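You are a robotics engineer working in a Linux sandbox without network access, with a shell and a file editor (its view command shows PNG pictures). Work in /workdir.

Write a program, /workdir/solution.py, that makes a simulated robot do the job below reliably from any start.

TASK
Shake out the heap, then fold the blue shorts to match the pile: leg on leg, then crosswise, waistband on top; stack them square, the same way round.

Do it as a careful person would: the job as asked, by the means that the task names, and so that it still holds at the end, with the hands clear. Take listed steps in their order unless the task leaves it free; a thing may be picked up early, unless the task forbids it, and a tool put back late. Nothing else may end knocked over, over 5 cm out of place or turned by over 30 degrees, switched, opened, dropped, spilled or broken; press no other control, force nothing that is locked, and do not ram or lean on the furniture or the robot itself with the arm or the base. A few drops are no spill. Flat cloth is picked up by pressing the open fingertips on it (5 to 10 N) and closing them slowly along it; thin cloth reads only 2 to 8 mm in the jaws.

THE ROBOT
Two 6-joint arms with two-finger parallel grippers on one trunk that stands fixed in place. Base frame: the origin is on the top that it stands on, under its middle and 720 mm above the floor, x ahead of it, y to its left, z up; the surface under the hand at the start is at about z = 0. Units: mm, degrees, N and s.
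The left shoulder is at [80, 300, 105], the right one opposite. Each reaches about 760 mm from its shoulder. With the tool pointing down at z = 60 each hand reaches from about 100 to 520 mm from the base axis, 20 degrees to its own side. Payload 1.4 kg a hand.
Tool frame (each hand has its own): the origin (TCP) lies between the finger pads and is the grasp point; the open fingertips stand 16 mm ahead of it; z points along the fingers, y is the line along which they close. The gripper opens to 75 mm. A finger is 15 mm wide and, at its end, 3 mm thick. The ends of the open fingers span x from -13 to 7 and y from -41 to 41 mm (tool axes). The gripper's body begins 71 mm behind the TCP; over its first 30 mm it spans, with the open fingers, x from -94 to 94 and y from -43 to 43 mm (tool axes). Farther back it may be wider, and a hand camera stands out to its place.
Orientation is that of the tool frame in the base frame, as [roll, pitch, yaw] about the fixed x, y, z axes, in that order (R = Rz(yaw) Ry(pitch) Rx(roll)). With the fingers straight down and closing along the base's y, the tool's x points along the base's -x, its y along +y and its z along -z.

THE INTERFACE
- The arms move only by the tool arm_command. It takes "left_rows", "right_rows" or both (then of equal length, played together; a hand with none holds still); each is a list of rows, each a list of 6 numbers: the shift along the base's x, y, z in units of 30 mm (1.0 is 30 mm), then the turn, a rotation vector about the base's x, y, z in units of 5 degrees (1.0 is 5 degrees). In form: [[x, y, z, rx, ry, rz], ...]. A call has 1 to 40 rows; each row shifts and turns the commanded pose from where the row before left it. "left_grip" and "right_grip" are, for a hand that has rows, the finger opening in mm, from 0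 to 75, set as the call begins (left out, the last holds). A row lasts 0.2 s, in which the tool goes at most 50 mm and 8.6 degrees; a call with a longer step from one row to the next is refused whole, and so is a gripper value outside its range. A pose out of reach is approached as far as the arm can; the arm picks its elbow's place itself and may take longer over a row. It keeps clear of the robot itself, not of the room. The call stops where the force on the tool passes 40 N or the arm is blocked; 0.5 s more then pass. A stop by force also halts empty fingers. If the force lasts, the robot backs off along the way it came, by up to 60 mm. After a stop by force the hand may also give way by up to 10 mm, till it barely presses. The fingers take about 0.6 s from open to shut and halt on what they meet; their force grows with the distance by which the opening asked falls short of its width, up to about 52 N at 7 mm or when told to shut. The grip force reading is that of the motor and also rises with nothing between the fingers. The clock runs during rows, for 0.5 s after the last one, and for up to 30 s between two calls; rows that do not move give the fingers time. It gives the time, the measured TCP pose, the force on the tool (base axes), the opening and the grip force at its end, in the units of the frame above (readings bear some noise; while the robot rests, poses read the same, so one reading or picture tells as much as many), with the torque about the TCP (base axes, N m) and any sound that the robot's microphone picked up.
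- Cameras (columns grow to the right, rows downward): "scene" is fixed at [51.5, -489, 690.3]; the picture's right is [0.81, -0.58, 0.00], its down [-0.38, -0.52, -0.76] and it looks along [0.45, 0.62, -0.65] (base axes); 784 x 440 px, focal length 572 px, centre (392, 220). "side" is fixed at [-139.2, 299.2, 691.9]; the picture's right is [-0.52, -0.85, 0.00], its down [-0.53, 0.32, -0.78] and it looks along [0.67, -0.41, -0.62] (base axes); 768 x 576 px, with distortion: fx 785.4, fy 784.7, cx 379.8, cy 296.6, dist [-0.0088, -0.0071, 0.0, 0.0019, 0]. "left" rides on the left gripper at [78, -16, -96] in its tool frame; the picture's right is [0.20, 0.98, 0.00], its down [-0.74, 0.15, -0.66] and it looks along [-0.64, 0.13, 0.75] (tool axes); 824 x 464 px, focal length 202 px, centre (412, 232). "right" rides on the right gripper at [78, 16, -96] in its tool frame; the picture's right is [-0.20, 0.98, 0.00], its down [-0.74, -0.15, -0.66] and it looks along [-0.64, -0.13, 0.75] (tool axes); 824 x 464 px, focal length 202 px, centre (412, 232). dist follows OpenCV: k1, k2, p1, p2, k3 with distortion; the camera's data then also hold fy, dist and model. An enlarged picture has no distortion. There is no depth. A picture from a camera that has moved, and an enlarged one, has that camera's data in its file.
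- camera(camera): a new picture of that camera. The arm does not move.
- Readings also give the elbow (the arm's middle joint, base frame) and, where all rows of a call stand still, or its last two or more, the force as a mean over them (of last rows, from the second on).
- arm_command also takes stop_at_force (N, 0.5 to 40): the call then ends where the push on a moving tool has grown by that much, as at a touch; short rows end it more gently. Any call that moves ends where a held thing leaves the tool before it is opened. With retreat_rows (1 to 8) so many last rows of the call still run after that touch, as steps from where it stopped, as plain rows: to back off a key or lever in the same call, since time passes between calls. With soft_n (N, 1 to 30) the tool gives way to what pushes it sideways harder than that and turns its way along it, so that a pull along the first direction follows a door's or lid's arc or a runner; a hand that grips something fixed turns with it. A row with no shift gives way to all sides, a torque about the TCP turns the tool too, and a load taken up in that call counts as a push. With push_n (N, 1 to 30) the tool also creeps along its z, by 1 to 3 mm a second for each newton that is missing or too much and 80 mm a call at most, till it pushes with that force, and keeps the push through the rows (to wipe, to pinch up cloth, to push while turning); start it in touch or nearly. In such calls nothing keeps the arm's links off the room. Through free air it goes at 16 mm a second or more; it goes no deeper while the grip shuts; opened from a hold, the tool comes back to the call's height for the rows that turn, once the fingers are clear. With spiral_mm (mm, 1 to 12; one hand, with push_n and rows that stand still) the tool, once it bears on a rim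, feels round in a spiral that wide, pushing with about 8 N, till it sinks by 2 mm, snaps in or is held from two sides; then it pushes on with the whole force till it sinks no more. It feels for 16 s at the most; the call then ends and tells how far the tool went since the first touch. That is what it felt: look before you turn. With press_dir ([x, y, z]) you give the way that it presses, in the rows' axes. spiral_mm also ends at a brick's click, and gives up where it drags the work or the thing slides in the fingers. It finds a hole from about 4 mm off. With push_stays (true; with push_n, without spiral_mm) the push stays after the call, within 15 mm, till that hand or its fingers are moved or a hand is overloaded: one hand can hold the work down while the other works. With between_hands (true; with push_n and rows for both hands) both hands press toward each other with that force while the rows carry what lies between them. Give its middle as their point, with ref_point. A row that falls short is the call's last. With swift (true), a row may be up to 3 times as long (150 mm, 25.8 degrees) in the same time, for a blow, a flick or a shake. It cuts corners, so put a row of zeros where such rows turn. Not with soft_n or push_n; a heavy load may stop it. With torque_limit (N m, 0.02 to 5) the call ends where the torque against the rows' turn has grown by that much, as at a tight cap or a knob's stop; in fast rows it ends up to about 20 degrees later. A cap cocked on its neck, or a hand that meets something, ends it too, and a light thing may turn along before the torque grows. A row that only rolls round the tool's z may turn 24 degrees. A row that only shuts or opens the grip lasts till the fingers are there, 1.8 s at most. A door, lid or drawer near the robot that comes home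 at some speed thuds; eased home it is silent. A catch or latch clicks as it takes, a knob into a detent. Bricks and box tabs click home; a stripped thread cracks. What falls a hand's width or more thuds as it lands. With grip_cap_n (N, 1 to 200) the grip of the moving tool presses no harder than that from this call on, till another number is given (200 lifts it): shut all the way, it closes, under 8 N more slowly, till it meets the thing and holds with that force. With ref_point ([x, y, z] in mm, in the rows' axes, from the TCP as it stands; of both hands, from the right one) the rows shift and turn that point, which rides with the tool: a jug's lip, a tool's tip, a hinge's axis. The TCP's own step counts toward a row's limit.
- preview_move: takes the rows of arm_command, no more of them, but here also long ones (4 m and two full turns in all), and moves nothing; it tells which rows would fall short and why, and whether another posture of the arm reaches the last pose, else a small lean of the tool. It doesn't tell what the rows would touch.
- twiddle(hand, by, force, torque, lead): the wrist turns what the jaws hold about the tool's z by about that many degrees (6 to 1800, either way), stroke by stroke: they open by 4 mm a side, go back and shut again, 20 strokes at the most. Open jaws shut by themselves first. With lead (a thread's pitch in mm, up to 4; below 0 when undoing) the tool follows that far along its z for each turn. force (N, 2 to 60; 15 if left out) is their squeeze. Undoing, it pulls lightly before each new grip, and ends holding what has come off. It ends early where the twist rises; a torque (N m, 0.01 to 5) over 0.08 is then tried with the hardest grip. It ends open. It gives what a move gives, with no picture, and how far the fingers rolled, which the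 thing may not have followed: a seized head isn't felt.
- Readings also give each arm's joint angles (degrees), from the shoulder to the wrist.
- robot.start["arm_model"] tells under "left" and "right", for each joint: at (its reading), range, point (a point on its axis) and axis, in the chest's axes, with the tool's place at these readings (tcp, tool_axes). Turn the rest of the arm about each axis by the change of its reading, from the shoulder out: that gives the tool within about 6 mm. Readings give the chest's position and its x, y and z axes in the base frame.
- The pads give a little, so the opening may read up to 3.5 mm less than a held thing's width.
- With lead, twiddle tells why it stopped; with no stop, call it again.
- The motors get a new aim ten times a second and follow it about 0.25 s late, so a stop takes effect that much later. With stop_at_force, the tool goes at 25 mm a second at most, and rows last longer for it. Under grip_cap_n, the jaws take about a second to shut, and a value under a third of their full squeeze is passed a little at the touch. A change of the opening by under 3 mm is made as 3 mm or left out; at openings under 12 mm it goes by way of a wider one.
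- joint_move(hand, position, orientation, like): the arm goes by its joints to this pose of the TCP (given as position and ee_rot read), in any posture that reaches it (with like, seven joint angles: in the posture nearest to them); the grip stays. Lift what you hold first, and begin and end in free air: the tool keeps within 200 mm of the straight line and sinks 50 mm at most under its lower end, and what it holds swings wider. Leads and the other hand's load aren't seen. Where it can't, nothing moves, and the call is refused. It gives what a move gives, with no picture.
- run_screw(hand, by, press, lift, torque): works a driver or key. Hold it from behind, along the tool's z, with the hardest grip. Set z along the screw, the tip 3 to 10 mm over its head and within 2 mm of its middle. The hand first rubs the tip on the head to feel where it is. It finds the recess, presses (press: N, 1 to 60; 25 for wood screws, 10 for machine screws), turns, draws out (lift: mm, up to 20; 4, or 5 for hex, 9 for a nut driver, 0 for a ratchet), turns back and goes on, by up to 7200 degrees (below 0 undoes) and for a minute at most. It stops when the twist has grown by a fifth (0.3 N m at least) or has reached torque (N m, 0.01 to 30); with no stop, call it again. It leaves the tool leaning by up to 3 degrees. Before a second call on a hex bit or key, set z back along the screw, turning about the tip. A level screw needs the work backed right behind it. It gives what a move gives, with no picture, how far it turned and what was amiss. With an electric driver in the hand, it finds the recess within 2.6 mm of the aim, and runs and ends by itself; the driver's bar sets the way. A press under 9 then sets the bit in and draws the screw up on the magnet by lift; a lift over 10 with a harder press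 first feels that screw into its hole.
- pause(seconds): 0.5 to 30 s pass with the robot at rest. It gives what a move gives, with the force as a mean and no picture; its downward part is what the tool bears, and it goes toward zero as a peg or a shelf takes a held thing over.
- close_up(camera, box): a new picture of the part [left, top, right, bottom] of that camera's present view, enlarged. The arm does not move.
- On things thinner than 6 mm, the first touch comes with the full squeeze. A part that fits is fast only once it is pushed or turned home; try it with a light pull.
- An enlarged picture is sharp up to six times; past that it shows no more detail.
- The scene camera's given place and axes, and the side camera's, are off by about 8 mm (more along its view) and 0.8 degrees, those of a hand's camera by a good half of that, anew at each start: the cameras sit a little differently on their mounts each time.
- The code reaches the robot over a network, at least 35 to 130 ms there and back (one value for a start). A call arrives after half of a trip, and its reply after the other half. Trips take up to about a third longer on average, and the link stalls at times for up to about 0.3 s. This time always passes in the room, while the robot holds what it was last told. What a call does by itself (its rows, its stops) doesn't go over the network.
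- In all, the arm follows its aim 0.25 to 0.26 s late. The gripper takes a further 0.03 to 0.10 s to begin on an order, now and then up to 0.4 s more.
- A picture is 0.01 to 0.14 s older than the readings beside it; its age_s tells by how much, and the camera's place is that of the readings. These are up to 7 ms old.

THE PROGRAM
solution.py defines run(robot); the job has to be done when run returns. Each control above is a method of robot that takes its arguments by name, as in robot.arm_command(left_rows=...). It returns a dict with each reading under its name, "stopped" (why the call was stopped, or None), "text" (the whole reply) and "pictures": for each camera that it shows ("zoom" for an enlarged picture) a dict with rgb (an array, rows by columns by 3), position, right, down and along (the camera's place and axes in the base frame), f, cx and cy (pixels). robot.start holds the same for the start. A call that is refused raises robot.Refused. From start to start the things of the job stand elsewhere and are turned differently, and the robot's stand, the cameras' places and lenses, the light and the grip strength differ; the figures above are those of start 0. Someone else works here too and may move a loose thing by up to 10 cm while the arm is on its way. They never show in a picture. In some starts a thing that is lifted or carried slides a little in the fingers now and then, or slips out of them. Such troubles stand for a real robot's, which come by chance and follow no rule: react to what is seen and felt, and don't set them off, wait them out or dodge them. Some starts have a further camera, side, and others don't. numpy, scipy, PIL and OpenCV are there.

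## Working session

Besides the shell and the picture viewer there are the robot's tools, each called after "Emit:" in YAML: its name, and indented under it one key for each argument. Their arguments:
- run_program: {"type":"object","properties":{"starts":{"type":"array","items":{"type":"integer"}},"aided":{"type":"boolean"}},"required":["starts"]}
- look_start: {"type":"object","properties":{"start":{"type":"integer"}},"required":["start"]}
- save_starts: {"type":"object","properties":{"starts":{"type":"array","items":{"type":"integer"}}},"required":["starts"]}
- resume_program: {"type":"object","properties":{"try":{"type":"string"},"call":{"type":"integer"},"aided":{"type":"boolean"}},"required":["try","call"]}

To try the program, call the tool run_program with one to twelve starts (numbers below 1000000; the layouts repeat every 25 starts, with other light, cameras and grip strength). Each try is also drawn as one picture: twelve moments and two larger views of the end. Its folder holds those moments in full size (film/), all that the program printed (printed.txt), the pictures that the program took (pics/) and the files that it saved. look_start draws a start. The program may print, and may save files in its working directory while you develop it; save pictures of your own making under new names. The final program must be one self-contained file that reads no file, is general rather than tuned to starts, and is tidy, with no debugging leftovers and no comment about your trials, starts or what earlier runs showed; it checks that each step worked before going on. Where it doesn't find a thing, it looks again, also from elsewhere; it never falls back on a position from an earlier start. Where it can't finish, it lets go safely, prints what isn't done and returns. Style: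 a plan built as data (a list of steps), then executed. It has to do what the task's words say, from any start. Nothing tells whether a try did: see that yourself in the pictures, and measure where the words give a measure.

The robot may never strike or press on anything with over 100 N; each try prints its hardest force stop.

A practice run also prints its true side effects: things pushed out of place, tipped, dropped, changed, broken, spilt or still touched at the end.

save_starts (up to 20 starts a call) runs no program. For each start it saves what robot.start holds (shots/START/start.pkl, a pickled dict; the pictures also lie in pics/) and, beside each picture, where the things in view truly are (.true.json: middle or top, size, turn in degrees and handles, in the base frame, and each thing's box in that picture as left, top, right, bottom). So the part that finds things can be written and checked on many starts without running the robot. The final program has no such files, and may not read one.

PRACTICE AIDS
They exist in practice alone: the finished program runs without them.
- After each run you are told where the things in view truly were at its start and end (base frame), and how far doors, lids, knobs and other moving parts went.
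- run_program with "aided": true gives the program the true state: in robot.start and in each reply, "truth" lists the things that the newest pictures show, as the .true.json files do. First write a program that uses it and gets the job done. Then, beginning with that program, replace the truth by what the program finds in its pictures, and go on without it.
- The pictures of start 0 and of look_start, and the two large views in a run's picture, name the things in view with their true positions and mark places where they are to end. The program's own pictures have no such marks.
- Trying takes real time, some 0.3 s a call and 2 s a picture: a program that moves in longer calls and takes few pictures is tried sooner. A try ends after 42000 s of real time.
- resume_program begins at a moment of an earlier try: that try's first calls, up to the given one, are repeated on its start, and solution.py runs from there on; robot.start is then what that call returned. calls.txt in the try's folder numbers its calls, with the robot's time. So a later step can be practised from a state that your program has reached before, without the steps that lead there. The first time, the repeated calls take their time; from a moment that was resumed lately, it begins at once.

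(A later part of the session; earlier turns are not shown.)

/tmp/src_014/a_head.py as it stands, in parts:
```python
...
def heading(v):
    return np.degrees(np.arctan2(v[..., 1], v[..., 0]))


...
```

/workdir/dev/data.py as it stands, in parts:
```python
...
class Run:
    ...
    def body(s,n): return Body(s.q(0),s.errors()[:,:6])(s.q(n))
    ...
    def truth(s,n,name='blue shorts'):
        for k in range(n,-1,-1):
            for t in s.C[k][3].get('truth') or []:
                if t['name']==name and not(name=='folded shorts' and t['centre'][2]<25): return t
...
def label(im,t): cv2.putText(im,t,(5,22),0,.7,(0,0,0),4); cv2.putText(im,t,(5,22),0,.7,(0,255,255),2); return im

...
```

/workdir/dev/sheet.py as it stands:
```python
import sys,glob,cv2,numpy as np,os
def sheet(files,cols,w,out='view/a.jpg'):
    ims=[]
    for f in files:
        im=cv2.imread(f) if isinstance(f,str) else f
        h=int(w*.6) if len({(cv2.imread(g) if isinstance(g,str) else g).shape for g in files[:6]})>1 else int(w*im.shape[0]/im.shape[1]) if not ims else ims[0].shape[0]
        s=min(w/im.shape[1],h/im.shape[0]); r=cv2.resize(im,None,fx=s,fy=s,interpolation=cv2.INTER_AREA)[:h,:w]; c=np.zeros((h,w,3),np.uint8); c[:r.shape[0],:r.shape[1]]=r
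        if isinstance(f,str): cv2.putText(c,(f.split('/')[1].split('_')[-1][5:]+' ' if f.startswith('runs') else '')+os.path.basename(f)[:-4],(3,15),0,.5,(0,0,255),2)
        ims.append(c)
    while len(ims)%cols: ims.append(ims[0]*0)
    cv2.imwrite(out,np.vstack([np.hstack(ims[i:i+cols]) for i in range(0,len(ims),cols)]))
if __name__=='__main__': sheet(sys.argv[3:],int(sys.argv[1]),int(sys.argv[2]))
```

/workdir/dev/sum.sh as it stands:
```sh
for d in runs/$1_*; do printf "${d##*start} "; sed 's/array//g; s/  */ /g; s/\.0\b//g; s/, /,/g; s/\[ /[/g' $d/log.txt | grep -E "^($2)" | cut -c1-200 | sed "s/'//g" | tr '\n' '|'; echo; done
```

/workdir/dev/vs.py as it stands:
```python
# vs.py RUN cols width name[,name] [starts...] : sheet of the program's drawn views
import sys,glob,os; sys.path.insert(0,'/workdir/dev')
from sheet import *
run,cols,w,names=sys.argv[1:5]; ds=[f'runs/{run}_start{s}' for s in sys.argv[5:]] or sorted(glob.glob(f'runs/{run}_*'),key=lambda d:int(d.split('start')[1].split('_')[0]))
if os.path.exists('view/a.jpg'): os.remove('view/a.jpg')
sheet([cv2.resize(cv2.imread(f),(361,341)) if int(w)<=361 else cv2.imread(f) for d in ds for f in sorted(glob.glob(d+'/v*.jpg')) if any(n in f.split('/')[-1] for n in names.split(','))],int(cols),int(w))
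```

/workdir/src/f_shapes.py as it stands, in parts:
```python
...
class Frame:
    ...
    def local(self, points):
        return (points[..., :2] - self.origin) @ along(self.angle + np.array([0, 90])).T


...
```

Emit:
run_program:
  starts: [201,205,208,209,212,215,217,219,221,224,227,241]
  aided: true

```text
start 201: the program ran to its end; ended at 264 s after 158 calls; force stops 0; side effects: none; picture: runs/027_start201/film.png
truly, at the start (base frame, mm): blue shorts middle [326.0, 227.0, 34.0], its own corners (two of the hem, then the upper outer ends) [[363.0, 198.0, 1.0], [409.0, 320.0, 1.0], [314.0, 362.0, 5.0], [229.0, 239.0, 2.0]], the middle of its top edge [339.0, 304.0, 1.0], 18% lying open; folded shorts middle [329.0, -240.0, 34.0], turned 92.0 degrees; folded shorts middle [348.0, -238.0, 18.0], turned 90.0 degrees; clothes board middle [333.0, -244.0, 5.0], turned 91.0 degrees; clay pot middle [350.0, -680.0, 43.0], turned 90.0 degrees
truly, at the end (base frame, mm): blue shorts middle [345.0, -249.0, 56.0], its own corners (two of the hem, then the upper outer ends) [[285.0, -141.0, 44.0], [316.0, -176.0, 43.0], [204.0, -190.0, 65.0], [231.0, -189.0, 46.0]], the middle of its top edge [205.0, -359.0, 49.0], 26% lying open; clay pot middle [350.0, -680.0, 43.0], turned 90.0 degrees; folded shorts middle [329.0, -240.0, 34.0], turned 92.0 degrees; folded shorts middle [348.0, -238.0, 18.0], turned 90.0 degrees; table gas stove middle [-20.0, -620.0, 50.0], turned -90.0 degrees; clothes board middle [333.0, -244.0, 5.0], turned 91.0 degrees
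Could not spread the shorts by their waistband: the hands held only a part of the waistband.
The shorts lie folded on the pile.

start 205: the program ran to its end; ended at 204 s after 119 calls; force stops 0; side effects: none; picture: runs/027_start205/film.png
truly, at the start (base frame, mm): blue shorts middle [441.0, 187.0, 34.0], its own corners (two of the hem, then the upper outer ends) [[485.0, 170.0, 1.0], [494.0, 299.0, 1.0], [391.0, 313.0, 5.0], [344.0, 171.0, 2.0]], the middle of its top edge [432.0, 264.0, 1.0], 18% lying open; folded shorts middle [404.0, -276.0, 34.0], turned 93.0 degrees; folded shorts middle [423.0, -274.0, 18.0], turned 90.0 degrees; clothes board middle [408.0, -280.0, 5.0], turned 92.0 degrees; clay pot middle [400.0, -730.0, 43.0], turned 90.0 degrees
truly, at the end (base frame, mm): blue shorts middle [417.0, -295.0, 53.0], its own corners (two of the hem, then the upper outer ends) [[310.0, -155.0, 49.0], [357.0, -161.0, 44.0], [276.0, -283.0, 78.0], [299.0, -262.0, 46.0]], the middle of its top edge [287.0, -421.0, 48.0], 28% lying open; clay pot middle [400.0, -730.0, 43.0], turned 90.0 degrees; table gas stove middle [30.0, -670.0, 50.0], turned -90.0 degrees; folded shorts middle [404.0, -276.0, 34.0], turned 93.0 degrees; folded shorts middle [423.0, -274.0, 18.0], turned 90.0 degrees; clothes board middle [408.0, -280.0, 5.0], turned 92.0 degrees; table gas stove cartridge cover middle [22.0, -790.0, 92.0], turned to -0.0 degrees (shut 0.0, open 110.0)
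truly, parts that move: table gas stove cartridge cover turns from 0 (shut) to 110 (open) degrees: -0 at the start, -0 to -0 on the way, -0 at the end
The shorts lie folded on the pile.

start 208: the program ran to its end; ended at 220 s after 136 calls; force stops 0; side effects: none; picture: runs/027_start208/film.png
truly, at the start (base frame, mm): blue shorts middle [417.0, 89.0, 34.0], its own corners (two of the hem, then the upper outer ends) [[463.0, 81.0, 1.0], [446.0, 210.0, 1.0], [342.0, 202.0, 5.0], [325.0, 53.0, 2.0]], the middle of its top edge [391.0, 163.0, 1.0], 18% lying open; folded shorts middle [443.0, -360.0, 34.0], turned 95.0 degrees; folded shorts middle [462.0, -360.0, 18.0], turned 93.0 degrees; clothes board middle [448.0, -363.0, 5.0], turned 94.0 degrees
truly, at the end (base frame, mm): blue shorts middle [460.0, -379.0, 57.0], its own corners (two of the hem, then the upper outer ends) [[385.0, -304.0, 43.0], [417.0, -323.0, 44.0], [327.0, -352.0, 82.0], [343.0, -323.0, 62.0]], the middle of its top edge [326.0, -500.0, 49.0], 25% lying open; folded shorts middle [443.0, -360.0, 34.0], turned 95.0 degrees; folded shorts middle [462.0, -360.0, 18.0], turned 93.0 degrees; table gas stove middle [80.0, -720.0, 50.0], turned -90.0 degrees; clothes board middle [448.0, -363.0, 5.0], turned 94.0 degrees; clay pot middle [450.0, -780.0, 43.0], turned 90.0 degrees
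The shorts lie folded on the pile.

start 209: the program ran to its end; ended at 235 s after 136 calls; force stops 0; side effects: none; picture: runs/027_start209/film.png
truly, at the start (base frame, mm): blue shorts middle [402.0, 141.0, 34.0], its own corners (two of the hem, then the upper outer ends) [[440.0, 114.0, 1.0], [484.0, 236.0, 1.0], [388.0, 277.0, 5.0], [305.0, 152.0, 2.0]], the middle of its top edge [414.0, 219.0, 1.0], 18% lying open; folded shorts middle [449.0, -299.0, 34.0], turned 91.0 degrees; folded shorts middle [469.0, -296.0, 18.0], turned 88.0 degrees; clothes board middle [453.0, -303.0, 5.0], turned 90.0 degrees
truly, at the end (base frame, mm): blue shorts middle [468.0, -323.0, 56.0], its own corners (two of the hem, then the upper outer ends) [[373.0, -190.0, 65.0], [437.0, -204.0, 44.0], [332.0, -289.0, 76.0], [331.0, -290.0, 52.0]], the middle of its top edge [347.0, -449.0, 54.0], 27% lying open; table gas stove middle [80.0, -720.0, 50.0], turned -90.0 degrees; folded shorts middle [449.0, -299.0, 34.0], turned 91.0 degrees; folded shorts middle [469.0, -296.0, 18.0], turned 88.0 degrees; clay pot middle [450.0, -780.0, 43.0], turned 90.0 degrees; clothes board middle [453.0, -303.0, 5.0], turned 90.0 degrees
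The shorts lie folded on the pile.

start 212: the program ran to its end; ended at 236 s after 141 calls; force stops 0; side effects: none; picture: runs/027_start212/film.png
truly, at the start (base frame, mm): blue shorts middle [421.0, 96.0, 34.0], its own corners (two of the hem, then the upper outer ends) [[467.0, 92.0, 1.0], [442.0, 219.0, 1.0], [338.0, 205.0, 5.0], [332.0, 55.0, 2.0]], the middle of its top edge [391.0, 168.0, 1.0], 18% lying open; folded shorts middle [447.0, -342.0, 34.0], turned 94.0 degrees; folded shorts middle [465.0, -340.0, 18.0], turned 91.0 degrees; clothes board middle [451.0, -345.0, 5.0], turned 92.0 degrees
truly, at the end (base frame, mm): blue shorts middle [321.0, 77.0, 10.0], its own corners (two of the hem, then the upper outer ends) [[504.0, -157.0, 1.0], [527.0, 198.0, 13.0], [174.0, 264.0, 3.0], [177.0, -91.0, 3.0]], the middle of its top edge [173.0, 94.0, 2.0], 58% lying open
Could not fold leg on leg: a hand did not get to the cloth.
Could not fold leg on leg: a hand did not get to the cloth.
Could not fold leg on leg: a hand did not get to the cloth.
Not done: fold leg on leg; see where the pile is; fold crosswise onto the pile; have the stack square.

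start 215: the program ran to its end; ended at 200 s after 118 calls; force stops 0; side effects: none; picture: runs/027_start215/film.png
truly, at the start (base frame, mm): blue shorts middle [388.0, 185.0, 34.0], its own corners (two of the hem, then the upper outer ends) [[435.0, 182.0, 1.0], [406.0, 309.0, 1.0], [304.0, 292.0, 5.0], [300.0, 142.0, 2.0]], the middle of its top edge [357.0, 257.0, 1.0], 18% lying open; folded shorts middle [334.0, -343.0, 34.0], turned 92.0 degrees; folded shorts middle [354.0, -340.0, 18.0], turned 89.0 degrees; clothes board middle [339.0, -347.0, 5.0], turned 90.0 degrees
truly, at the end (base frame, mm): blue shorts middle [357.0, -354.0, 56.0], its own corners (two of the hem, then the upper outer ends) [[289.0, -259.0, 46.0], [325.0, -276.0, 44.0], [208.0, -308.0, 73.0], [217.0, -300.0, 64.0]], the middle of its top edge [221.0, -472.0, 63.0], 28% lying open; folded shorts middle [335.0, -343.0, 34.0], turned 92.0 degrees; folded shorts middle [354.0, -340.0, 18.0], turned 89.0 degrees; clothes board middle [339.0, -347.0, 5.0], turned 90.0 degrees; clay pot middle [350.0, -780.0, 43.0], turned 90.0 degrees
The shorts lie folded on the pile.

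start 217: the program ran to its end; ended at 358 s after 232 calls; force stops 0; side effects: none; picture: runs/027_start217/film.png
truly, at the start (base frame, mm): blue shorts middle [395.0, 225.0, 34.0], its own corners (two of the hem, then the upper outer ends) [[438.0, 207.0, 1.0], [449.0, 337.0, 1.0], [346.0, 352.0, 5.0], [298.0, 210.0, 2.0]], the middle of its top edge [386.0, 302.0, 1.0], 18% lying open; folded shorts middle [387.0, -245.0, 34.0], turned 88.0 degrees; folded shorts middle [408.0, -246.0, 18.0], turned 85.0 degrees; clothes board middle [391.0, -248.0, 5.0], turned 87.0 degrees; clay pot middle [400.0, -730.0, 43.0], turned 90.0 degrees
truly, at the end (base frame, mm): blue shorts middle [393.0, -270.0, 53.0], its own corners (two of the hem, then the upper outer ends) [[293.0, -144.0, 54.0], [363.0, -166.0, 43.0], [251.0, -237.0, 65.0], [251.0, -210.0, 39.0]], the middle of its top edge [251.0, -387.0, 48.0], 28% lying open; clay pot middle [400.0, -730.0, 43.0], turned 90.0 degrees; table gas stove middle [30.0, -670.0, 50.0], turned -90.0 degrees; folded shorts middle [388.0, -245.0, 34.0], turned 88.0 degrees; folded shorts middle [408.0, -246.0, 18.0], turned 85.0 degrees
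truly, parts that move: table gas stove cartridge cover turns from 0 (shut) to 110 (open) degrees: -0 at the start, -0 to -0 on the way, -0 at the end
Could not fold leg on leg: the jaws did not catch all of the cloth.
Could not fold leg on leg: the jaws did not catch all of the cloth.
The shorts lie folded on the pile.

start 219: the program ran to its end; ended at 241 s after 133 calls; force stops 0; side effects: none; picture: runs/027_start219/film.png
truly, at the start (base frame, mm): blue shorts middle [337.0, 128.0, 34.0], its own corners (two of the hem, then the upper outer ends) [[374.0, 100.0, 1.0], [417.0, 223.0, 1.0], [321.0, 263.0, 5.0], [239.0, 137.0, 2.0]], the middle of its top edge [347.0, 205.0, 1.0], 18% lying open; folded shorts middle [338.0, -340.0, 34.0], turned 87.0 degrees; folded shorts middle [358.0, -343.0, 18.0], turned 84.0 degrees; clothes board middle [341.0, -344.0, 5.0], turned 86.0 degrees
truly, at the end (base frame, mm): blue shorts middle [316.0, 141.0, 14.0], its own corners (two of the hem, then the upper outer ends) [[353.0, -131.0, 14.0], [435.0, 337.0, 2.0], [423.0, 236.0, 17.0], [471.0, 134.0, 11.0]], the middle of its top edge [440.0, 122.0, 24.0], 42% lying open; folded shorts middle [338.0, -340.0, 34.0], turned 87.0 degrees; folded shorts middle [358.0, -343.0, 18.0], turned 84.0 degrees; clothes board middle [341.0, -344.0, 5.0], turned 86.0 degrees
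Could not spread the shorts by their waistband: the arms were stopped (stopped in row 4 (left hand): the held thing left the tool; the commanded pose is now the measured one).
Could not spread the shorts by their waistband: the hands held only a part of the waistband.
Could not fold leg on leg: the legs do not lie on each other.
Could not spread the shorts by their waistband: the cloth is out of reach.
Could not spread the shorts by their waistband: the cloth is out of reach.
Not done: spread the shorts by their waistband; lay the legs side by side; fold leg on leg; see where the pile is; fold crosswise onto the pile; have the stack square.

start 221: the program ran to its end; ended at 229 s after 144 calls; force stops 0; side effects: none; picture: runs/027_start221/film.png
truly, at the start (base frame, mm): blue shorts middle [369.0, 210.0, 34.0], its own corners (two of the hem, then the upper outer ends) [[415.0, 201.0, 1.0], [402.0, 331.0, 1.0], [298.0, 327.0, 5.0], [276.0, 178.0, 2.0]], the middle of its top edge [346.0, 285.0, 1.0], 18% lying open; folded shorts middle [300.0, -274.0, 34.0], turned 91.0 degrees; folded shorts middle [319.0, -271.0, 18.0], turned 89.0 degrees; clothes board middle [304.0, -278.0, 5.0], turned 90.0 degrees
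truly, at the end (base frame, mm): blue shorts middle [315.0, -290.0, 59.0], its own corners (two of the hem, then the upper outer ends) [[268.0, -198.0, 47.0], [273.0, -155.0, 44.0], [189.0, -225.0, 68.0], [221.0, -213.0, 51.0]], the middle of its top edge [180.0, -387.0, 47.0], 27% lying open; clay pot middle [300.0, -730.0, 43.0], turned 90.0 degrees; folded shorts middle [300.0, -274.0, 34.0], turned 91.0 degrees; folded shorts middle [319.0, -271.0, 18.0], turned 89.0 degrees; clothes board middle [304.0, -278.0, 5.0], turned 90.0 degrees
Could not fold leg on leg: the jaws did not catch all of the cloth.
The shorts lie folded on the pile.

start 224: the program ran to its end; ended at 209 s after 120 calls; force stops 0; side effects: none; picture: runs/027_start224/film.png
truly, at the start (base frame, mm): blue shorts middle [443.0, 165.0, 34.0], its own corners (two of the hem, then the upper outer ends) [[488.0, 154.0, 1.0], [481.0, 284.0, 1.0], [377.0, 284.0, 5.0], [349.0, 137.0, 2.0]], the middle of its top edge [424.0, 241.0, 1.0], 18% lying open; folded shorts middle [383.0, -287.0, 34.0], turned 90.0 degrees; folded shorts middle [403.0, -286.0, 18.0], turned 87.0 degrees; clothes board middle [387.0, -291.0, 5.0], turned 89.0 degrees; clay pot middle [400.0, -730.0, 43.0], turned 90.0 degrees
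truly, at the end (base frame, mm): blue shorts middle [400.0, -306.0, 54.0], its own corners (two of the hem, then the upper outer ends) [[332.0, -156.0, 44.0], [395.0, -211.0, 43.0], [256.0, -258.0, 76.0], [272.0, -240.0, 55.0]], the middle of its top edge [249.0, -416.0, 46.0], 28% lying open; clay pot middle [400.0, -730.0, 43.0], turned 90.0 degrees; folded shorts middle [383.0, -287.0, 34.0], turned 90.0 degrees; folded shorts middle [403.0, -286.0, 18.0], turned 87.0 degrees; table gas stove middle [30.0, -670.0, 50.0], turned -90.0 degrees; clothes board middle [387.0, -291.0, 5.0], turned 89.0 degrees
The shorts lie folded on the pile.

start 227: the program ran to its end; ended at 215 s after 127 calls; force stops 0; side effects: none; picture: runs/027_start227/film.png
truly, at the start (base frame, mm): blue shorts middle [334.0, 230.0, 34.0], its own corners (two of the hem, then the upper outer ends) [[379.0, 217.0, 1.0], [376.0, 347.0, 1.0], [272.0, 351.0, 5.0], [239.0, 205.0, 2.0]], the middle of its top edge [317.0, 306.0, 1.0], 18% lying open; folded shorts middle [357.0, -284.0, 34.0], turned 90.0 degrees; folded shorts middle [376.0, -281.0, 18.0], turned 88.0 degrees; clothes board middle [361.0, -287.0, 5.0], turned 89.0 degrees; clay pot middle [350.0, -680.0, 43.0], turned 90.0 degrees
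truly, at the end (base frame, mm): blue shorts middle [371.0, -299.0, 55.0], its own corners (two of the hem, then the upper outer ends) [[297.0, -152.0, 44.0], [360.0, -175.0, 43.0], [220.0, -262.0, 64.0], [250.0, -279.0, 46.0]], the middle of its top edge [229.0, -428.0, 53.0], 28% lying open; clay pot middle [350.0, -680.0, 43.0], turned 90.0 degrees; folded shorts middle [357.0, -284.0, 34.0], turned 90.0 degrees; folded shorts middle [376.0, -281.0, 18.0], turned 88.0 degrees; clothes board middle [361.0, -287.0, 5.0], turned 89.0 degrees; table gas stove middle [-20.0, -620.0, 50.0], turned -90.0 degrees
The shorts lie folded on the pile.

start 241: the program ran to its end; ended at 202 s after 120 calls; force stops 0; side effects: none; picture: runs/027_start241/film.png
truly, at the start (base frame, mm): blue shorts middle [384.0, 216.0, 34.0], its own corners (two of the hem, then the upper outer ends) [[428.0, 201.0, 1.0], [433.0, 331.0, 1.0], [329.0, 340.0, 5.0], [288.0, 196.0, 2.0]], the middle of its top edge [371.0, 293.0, 1.0], 18% lying open; folded shorts middle [394.0, -256.0, 34.0], turned 95.0 degrees; folded shorts middle [413.0, -255.0, 18.0], turned 92.0 degrees; clothes board middle [399.0, -259.0, 5.0], turned 93.0 degrees; clay pot middle [400.0, -730.0, 43.0], turned 90.0 degrees
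truly, at the end (base frame, mm): blue shorts middle [405.0, -256.0, 54.0], its own corners (two of the hem, then the upper outer ends) [[323.0, -107.0, 42.0], [370.0, -121.0, 44.0], [261.0, -226.0, 73.0], [289.0, -229.0, 52.0]], the middle of its top edge [257.0, -368.0, 46.0], 28% lying open; clay pot middle [400.0, -730.0, 43.0], turned 90.0 degrees; table gas stove middle [30.0, -670.0, 50.0], turned -90.0 degrees; folded shorts middle [394.0, -256.0, 34.0], turned 95.0 degrees; folded shorts middle [413.0, -255.0, 18.0], turned 92.0 degrees
truly, parts that move: table gas stove cartridge cover turns from 0 (shut) to 110 (open) degrees: -0 at the start, -0 to -0 on the way, -0 at the end
The shorts lie folded on the pile.
```

```bash
cd /workdir; sh dev/sum.sh 027 "span|overlap|placed|edges|TROUBLE|end" | sed 's/\(overlap 0\...\)[0-9]*/\1/'; grep -c "out of reach" runs/027_*/log.txt | cut -d: -f2 | tr '\n' ' '; python3 dev/vs.py 027 4 340 end
```

```text
201 span 290 178|span 252 228|TROUBLE spread the shorts by their waistband the hands held only a part of the waistband|span 370 339|span 370 338|span 380|overlap 0.92|placed 50 [[243,235],[230,51]] [65. 66.]|edges [-0. 1.] [274. 283.] [2. 8. 4. -2.]|end [[91,247,44],[121,211,43],[9,200,65],[36,201,46],[5,31,49]] quad [[270,260],[80,273],[11,24],[266,13]] 89|
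205 span 290 249|span 379 339|span 379 338|span 372|overlap 0.91|placed 20 [[242,239],[235,51]] [68. 67.]|edges [-8. -15.] [272. 287.] [-4. -5. 1. 1.]|end [[44,268,49],[90,261,44],[6,141,78],[29,162,46],[12,3,48]] quad [[260,268],[44,268],[13,-4],[269,13]] 86|
208 span 290 247|span 392 347|span 392 354|span 361|overlap 0.92|placed -5 [[244,230],[240,47]] [74. 60.]|edges [-12. -9.] [284. 283.] [-4. -1. 13. -9.]|end [[81,211,43],[111,190,44],[20,167,82],[38,195,62],[8,20,49]] quad [[273,259],[59,224],[8,20],[256,11]] 91|
209 span 290 249|span 345 325|span 345 324|span 359|overlap 0.92|placed 20 [[245,225],[231,52]] [65. 68.]|edges [4. -19.] [278. 271.] [4. -18. 9. -12.]|end [[59,254,65],[123,239,44],[17,155,76],[16,154,52],[31,-5,54]] quad [[271,266],[59,254],[34,-15],[262,16]] 95|
212 span 290 259|span 401 360|span 401 361|TROUBLE fold leg on leg a hand did not get to the cloth|TROUBLE fold leg on leg a hand did not get to the cloth|span 411 363|span 411 361|TROUBLE fold leg on leg a hand did not get to the cloth|
215 span 290 242|span 394 355|span 394 356|span 363|overlap 0.92|placed 20 [[249,232],[238,48]] [74. 67.]|edges [2. -11.] [282. 281.] [4. -7. 14. -3.]|end [[87,224,46],[123,207,44],[6,175,73],[15,183,64],[20,11,63]] quad [[269,263],[67,256],[11,7],[267,15]] 89|
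217 span 290 249|span 373 343|span 373 348|TROUBLE fold leg on leg the jaws did not catch all of the cloth|TROUBLE fold leg on leg the jaws did not catch all of the cloth|span 375 343|span 375 343|span 358|overlap 0.92|placed 5 [[237,235],[232,52]] [62. 66.]|edges [-8. -11.] [274. 269.] [-7. -9. 4. -15.]|end [[35,240,54],[106,221,43],[-3,145,65],[-4,172,39],[4,-4,48]] quad [[251,263],[38,243],[2,-9],[270,14]] 84|
219 span 290 238|TROUBLE spread the shorts by their waistband the arms were stopped (stopped in row 4 (left hand): the held thing left the tool; the commanded pose is now the measured one)|span 200 151|TROUBLE spread the shorts by their waistband the hands held only a part of the waistband|span 397 366|span 397 371|span 303|overlap 0.67|TROUBLE fold leg on leg the legs do not lie on each other|TROUBLE spread the shorts by their waistband the cloth is out of reach|TROUBLE spread the shorts by their waistband the cloth is out of reach|
221 span 290 255|span 393 356|span 393 359|TROUBLE fold leg on leg the jaws did not catch all of the cloth|span 288|overlap 0.90|placed 70 [[248,226],[234,45]] [68. 66.]|edges [-6. -7.] [274. 281.] [-3. 5. 4. -3.]|end [[102,218,47],[107,261,44],[22,193,68],[55,204,51],[11,31,47]] quad [[271,266],[99,276],[16,23],[260,15]] 94|
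224 span 290 244|span 400 349|span 400 355|span 372|overlap 0.91|placed 20 [[248,239],[237,47]] [69. 67.]|edges [-10. -7.] [282. 285.] [-3. -2. 12. -3.]|end [[79,279,44],[143,225,43],[5,176,76],[21,194,55],[1,18,46]] quad [[81,293],[-4,15],[254,4],[277,262]] 89|
227 span 290 259|span 387 359|span 387 361|span 369|overlap 0.92|placed 10 [[248,235],[232,52]] [67. 66.]|edges [-8. -13.] [282. 289.] [-6. -8. 14. 3.]|end [[74,279,44],[137,256,43],[-3,169,64],[27,152,46],[7,3,53]] quad [[77,293],[8,-2],[248,8],[283,266]] 84|
241 span 290 250|span 367 340|span 367 343|span 360|overlap 0.91|placed 20 [[245,241],[232,50]] [71. 67.]|edges [-10. 3.] [278. 297.] [-9. 4. 8. 14.]|end [[74,297,42],[120,280,44],[3,183,73],[31,178,52],[-11,42,46]] quad [[275,269],[72,300],[-11,34],[247,8]] 88|
0 0 0 0 0 0 0 2 0 0 10 0 
```

View /workdir/view/a.jpg

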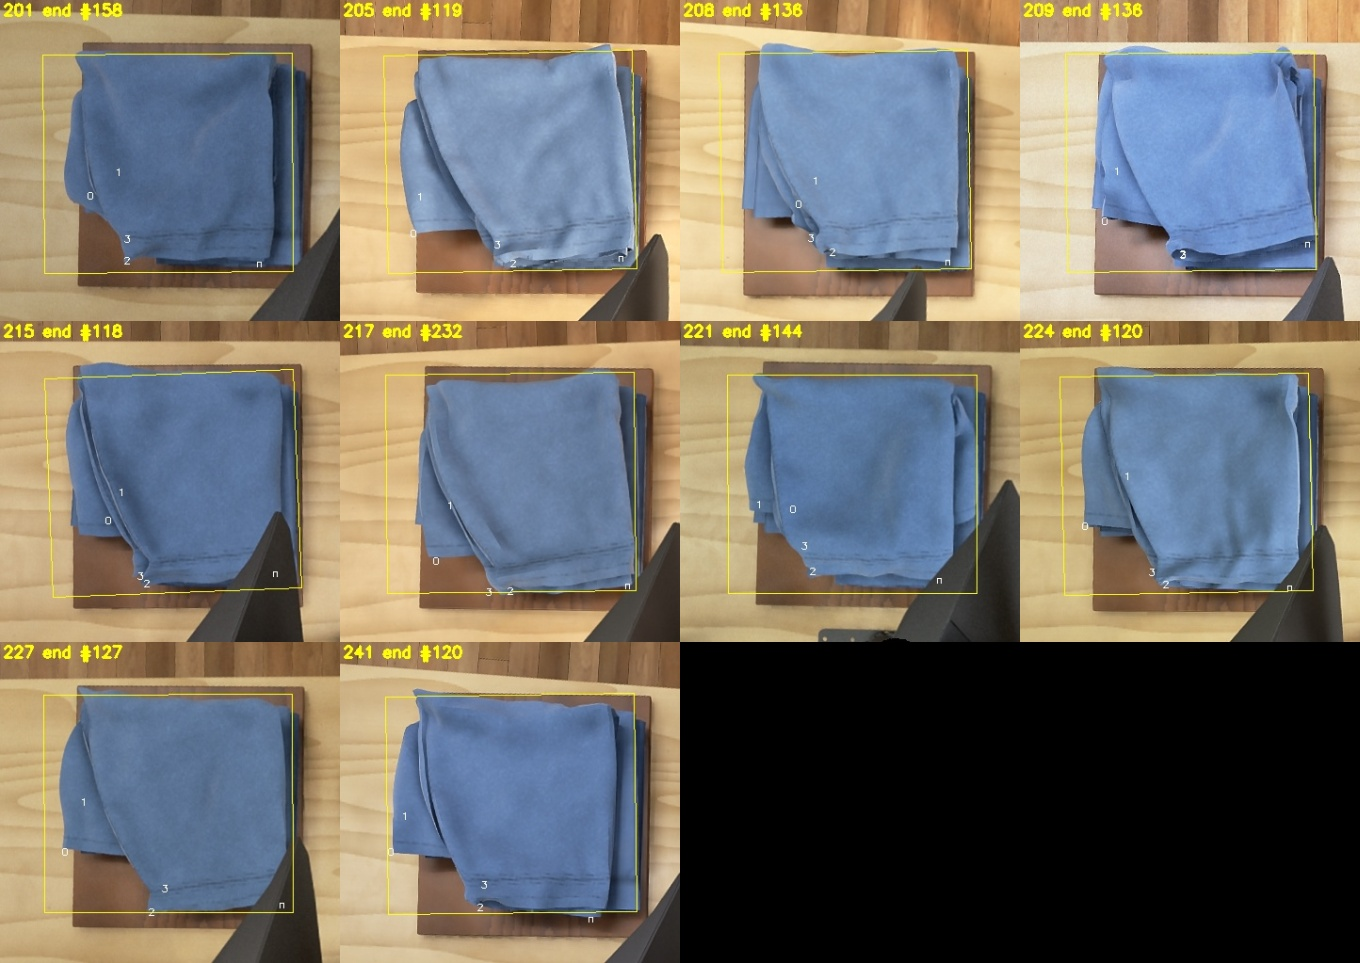

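```bash
cd /workdir && cat > dev/lg.sh <<'E'
# lg.sh RUN START FROM TO : compact log
grep -v "camera\|close_up" runs/$1_start$2/log.txt | awk -v a=$3 -v b=$4 '/^#/{n=substr($1,2)+0} n>=a&&n<=b' | sed 's/real=[0-9]* cpu=[0-9.]*//; s/array//g; s/\.0\b//g; s/\. / /g; s/\.\]/]/g; s/  */ /g; s/, /,/g; s/hand out of reach,approached as far as the arm can: row [0-9]* //g; s/.swift.: True,\?//; s/\[ /[/g' | cut -c1-${5:-190}
E
n=$(grep -B1 -m1 TROUBLE runs/027_start212/log.txt | head -1 | cut -d' ' -f1 | tr -d '#'); sh dev/lg.sh 027 212 $((n-8)) $n; n=$(grep -B1 -m1 TROUBLE runs/027_start219/log.txt | head -1 | cut -d' ' -f1 | tr -d '#'); sh dev/lg.sh 027 219 $((n-5)) $n
cat > dev/hem.py <<'E'
from data import *; import re
for run in sys.argv[1:]:
  for d in sorted(glob.glob(f'/workdir/runs/{run}_*')):
    R=Run(run,int(d.split('start')[1])); n=0
    for l in open(d+'/log.txt'):
        if l[0]=='#': n=int(l.split()[0][1:])
        if l.startswith('TRY'): m=n
        if l.startswith('grips'): k=n
        if l.startswith('placed'):
            def f(k,j=None):
                t=R.body(j or k)[0]; F=Frame(t[1,:2],heading(t[0]-t[1])-90); T=R.truth(k); P=np.array(T['own_corners'][:2]+[T['neck']]); return np.c_[F.local(P),P[:,2]-t[:,2].mean()].round().astype(int)
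            print(R.start,'lay',f(m-2,m)[:2,:2].tolist(),'shut',f(m)[:2,:2].tolist(),'hang',f(k+1).tolist(),'end',f(n)[:,:2].tolist())
E
python3 dev/hem.py 024 027 | sed 's/, /,/g'
```

```text
#69 t=125.5 22 {'left_grip': 60,'right_grip': 75} L[211 66 76] F[1 -0 2] w59.7/0 R[436 95 94] F[0 0 1] w74.8/0 n[176 85 2] 
#72 t=127.2 4 L[214 66 49] F[-1 0 0] w59.7/0 R[470 130 78] F[-3 -4 0] w74.8/0 n[176 85 2] 
#73 t=128.2 2 L[213 66 41] F[0 -0 1] w59.7/0 R[454 109 39] F[1 1 0] w74.8/0 n[176 85 2] 
#74 t=129.1 1 L[213 66 40] F[-0 -0 1] w59.7/0 R[456 110 44] F[-2 -1 -1] w74.8/0 n[176 85 2] 
TROUBLE fold leg on leg a hand did not get to the cloth
#51 t=80.2 1 {'grip_cap_n': 70,'left_grip': 0,'right_grip': 0} L[237 170 17] F[0 -0 13] w4.7/11 R[216 -140 17] F[0 2 14] w3.5/50 n[199 21 2] 
#52 t=80.9 1 {'grip_cap_n': 200} L[237 170 17] F[1 0 13] w4.7/11 R[216 -140 17] F[-1 0 13] w3.5/51 n[199 21 2] 
TRY 7 {0: (1.5,40,4.7,([-2.2,1.9,-0.1])),1: (1.5,40,3.5,([8.6,3 ,2.6]))}
#53 t=82.2 3 L[238 171 52] F[1 0 -1] w4.3/8 R[217 -137 48] F[0 0 -1] w3.1/50 n[198 21 2] 
#54 t=86 14 {} L[395 235 527] F[-0 -1 -4] w3.5/5 R[396 -110 525] F[0 2 -0] w3.1/51 n[370 47 520] 
#55 t=87.5 4 L[403 246 532] F[0 -5 1] w3.5/6 R[401 -111 528] F[0 5 1] w3.1/50 n[388 50 532] 
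#56 t=89.2 12 {} L[393 268 532] F[-0 -0 -0] w0/38 R[398 -142 523] F[-0 0 -2] w3.1/50 n[337 -113 385] STOP stopped in row 4 (left hand): the held thing left the tool; the commanded pose is no
TROUBLE spread the shorts by their waistband the arms were stopped (stopped in row 4 (left hand): the held thing left the tool; the commanded pose is now the measured one)
200 lay [[199,213],[213,227]] shut [[174,217],[179,232]] hang [[32,172,-186],[52,126,-179],[-47,-1,-186]] end [[-151,202],[-127,161],[-201,-3]]
202 lay [[229,231],[209,226]] shut [[204,238],[169,215]] hang [[29,190,-211],[52,160,-162],[-69,-25,-201]] end [[-184,234],[-124,184],[-215,-41]]
203 lay [[200,196],[217,237]] shut [[176,194],[187,230]] hang [[16,168,-199],[54,189,-178],[-88,-24,-200]] end [[-180,197],[-142,198],[-215,-46]]
207 lay [[221,244],[214,242]] shut [[207,233],[183,200]] hang [[28,151,-208],[31,116,-169],[-90,6,-215]] end [[-182,208],[-133,144],[-223,-38]]
210 lay [[223,240],[217,226]] shut [[195,241],[181,228]] hang [[24,183,-203],[54,160,-173],[-104,-11,-192]] end [[-165,223],[-121,190],[-217,-50]]
211 lay [[231,230],[221,224]] shut [[205,238],[184,209]] hang [[31,216,-204],[48,167,-170],[-57,-42,-187]] end [[-184,239],[-138,175],[-188,-60]]
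214 lay [[229,245],[208,240]] shut [[194,251],[164,245]] hang [[31,198,-200],[61,184,-157],[-72,-26,-220]] end [[-174,237],[-120,189],[-231,-42]]
218 lay [[210,240],[205,230]] shut [[193,240],[178,228]] hang [[24,179,-190],[58,151,-155],[-64,-35,-217]] end [[-177,222],[-126,178],[-217,-68]]
223 lay [[228,232],[217,245]] shut [[199,226],[181,239]] hang [[30,145,-207],[63,152,-170],[-79,-48,-203]] end [[-176,200],[-139,204],[-217,-60]]
201 lay [[234,233],[214,230]] shut [[207,231],[179,223]] hang [[33,178,-215],[54,135,-175],[-28,-36,-225]] end [[-152,186],[-120,152],[-222,-34]]
205 lay [[238,223],[210,222]] shut [[209,217],[176,213]] hang [[4,191,-219],[41,180,-175],[-44,-53,-216]] end [[-200,209],[-153,204],[-220,-58]]
208 lay [[221,213],[202,247]] shut [[219,208],[180,232]] hang [[37,148,-219],[59,130,-169],[-83,-39,-215]] end [[-163,160],[-132,140],[-230,-33]]
209 lay [[182,213],[201,237]] shut [[157,207],[166,231]] hang [[2,183,-200],[64,159,-161],[-99,-49,-177]] end [[-188,185],[-124,177],[-195,-74]]
215 lay [[219,244],[191,229]] shut [[194,238],[153,212]] hang [[37,139,-206],[34,117,-148],[-87,-44,-197]] end [[-162,168],[-124,152],[-215,-50]]
217 lay [[243,204],[214,215]] shut [[211,200],[168,177]] hang [[23,171,-224],[50,150,-165],[-26,-56,-230]] end [[-201,184],[-131,166],[-226,-62]]
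221 lay [[119,231],[204,234]] shut [[87,229],[174,235]] hang [[22,147,-222],[48,190,-174],[-42,-27,-239]] end [[-145,163],[-142,207],[-222,-31]]
224 lay [[215,237],[196,233]] shut [[194,237],[163,234]] hang [[29,212,-191],[63,173,-152],[-39,-36,-229]] end [[-169,223],[-103,173],[-234,-42]]
227 lay [[221,246],[189,245]] shut [[190,247],[148,248]] hang [[5,176,-199],[40,166,-148],[-67,-45,-214]] end [[-176,212],[-112,195],[-219,-69]]
241 lay [[235,226],[206,227]] shut [[198,241],[161,246]] hang [[25,209,-211],[53,197,-165],[-48,-37,-236]] end [[-173,237],[-127,223],[-242,-24]]
```

```bash
cd /workdir && cat > dev/m.py <<'E'
from data import *; from sheet import sheet
ims=[]
for run,s in (('027',208),('027',215),('027',217),('027',221),('027',224),('027',241),('024',214),('024',211)):
    R=Run(run,s); n=[k for k,c in R.C.items() if c[1]=='camera' and c[2]['camera']=='scene'][-1]; im=cv2.imread(R.C[n][4])[:,300:]; ims.append(label(cv2.resize(im,(484,440)),str(s)))
sheet(ims,4,330)
E
python3 dev/m.py
```

```text
(no output)
```

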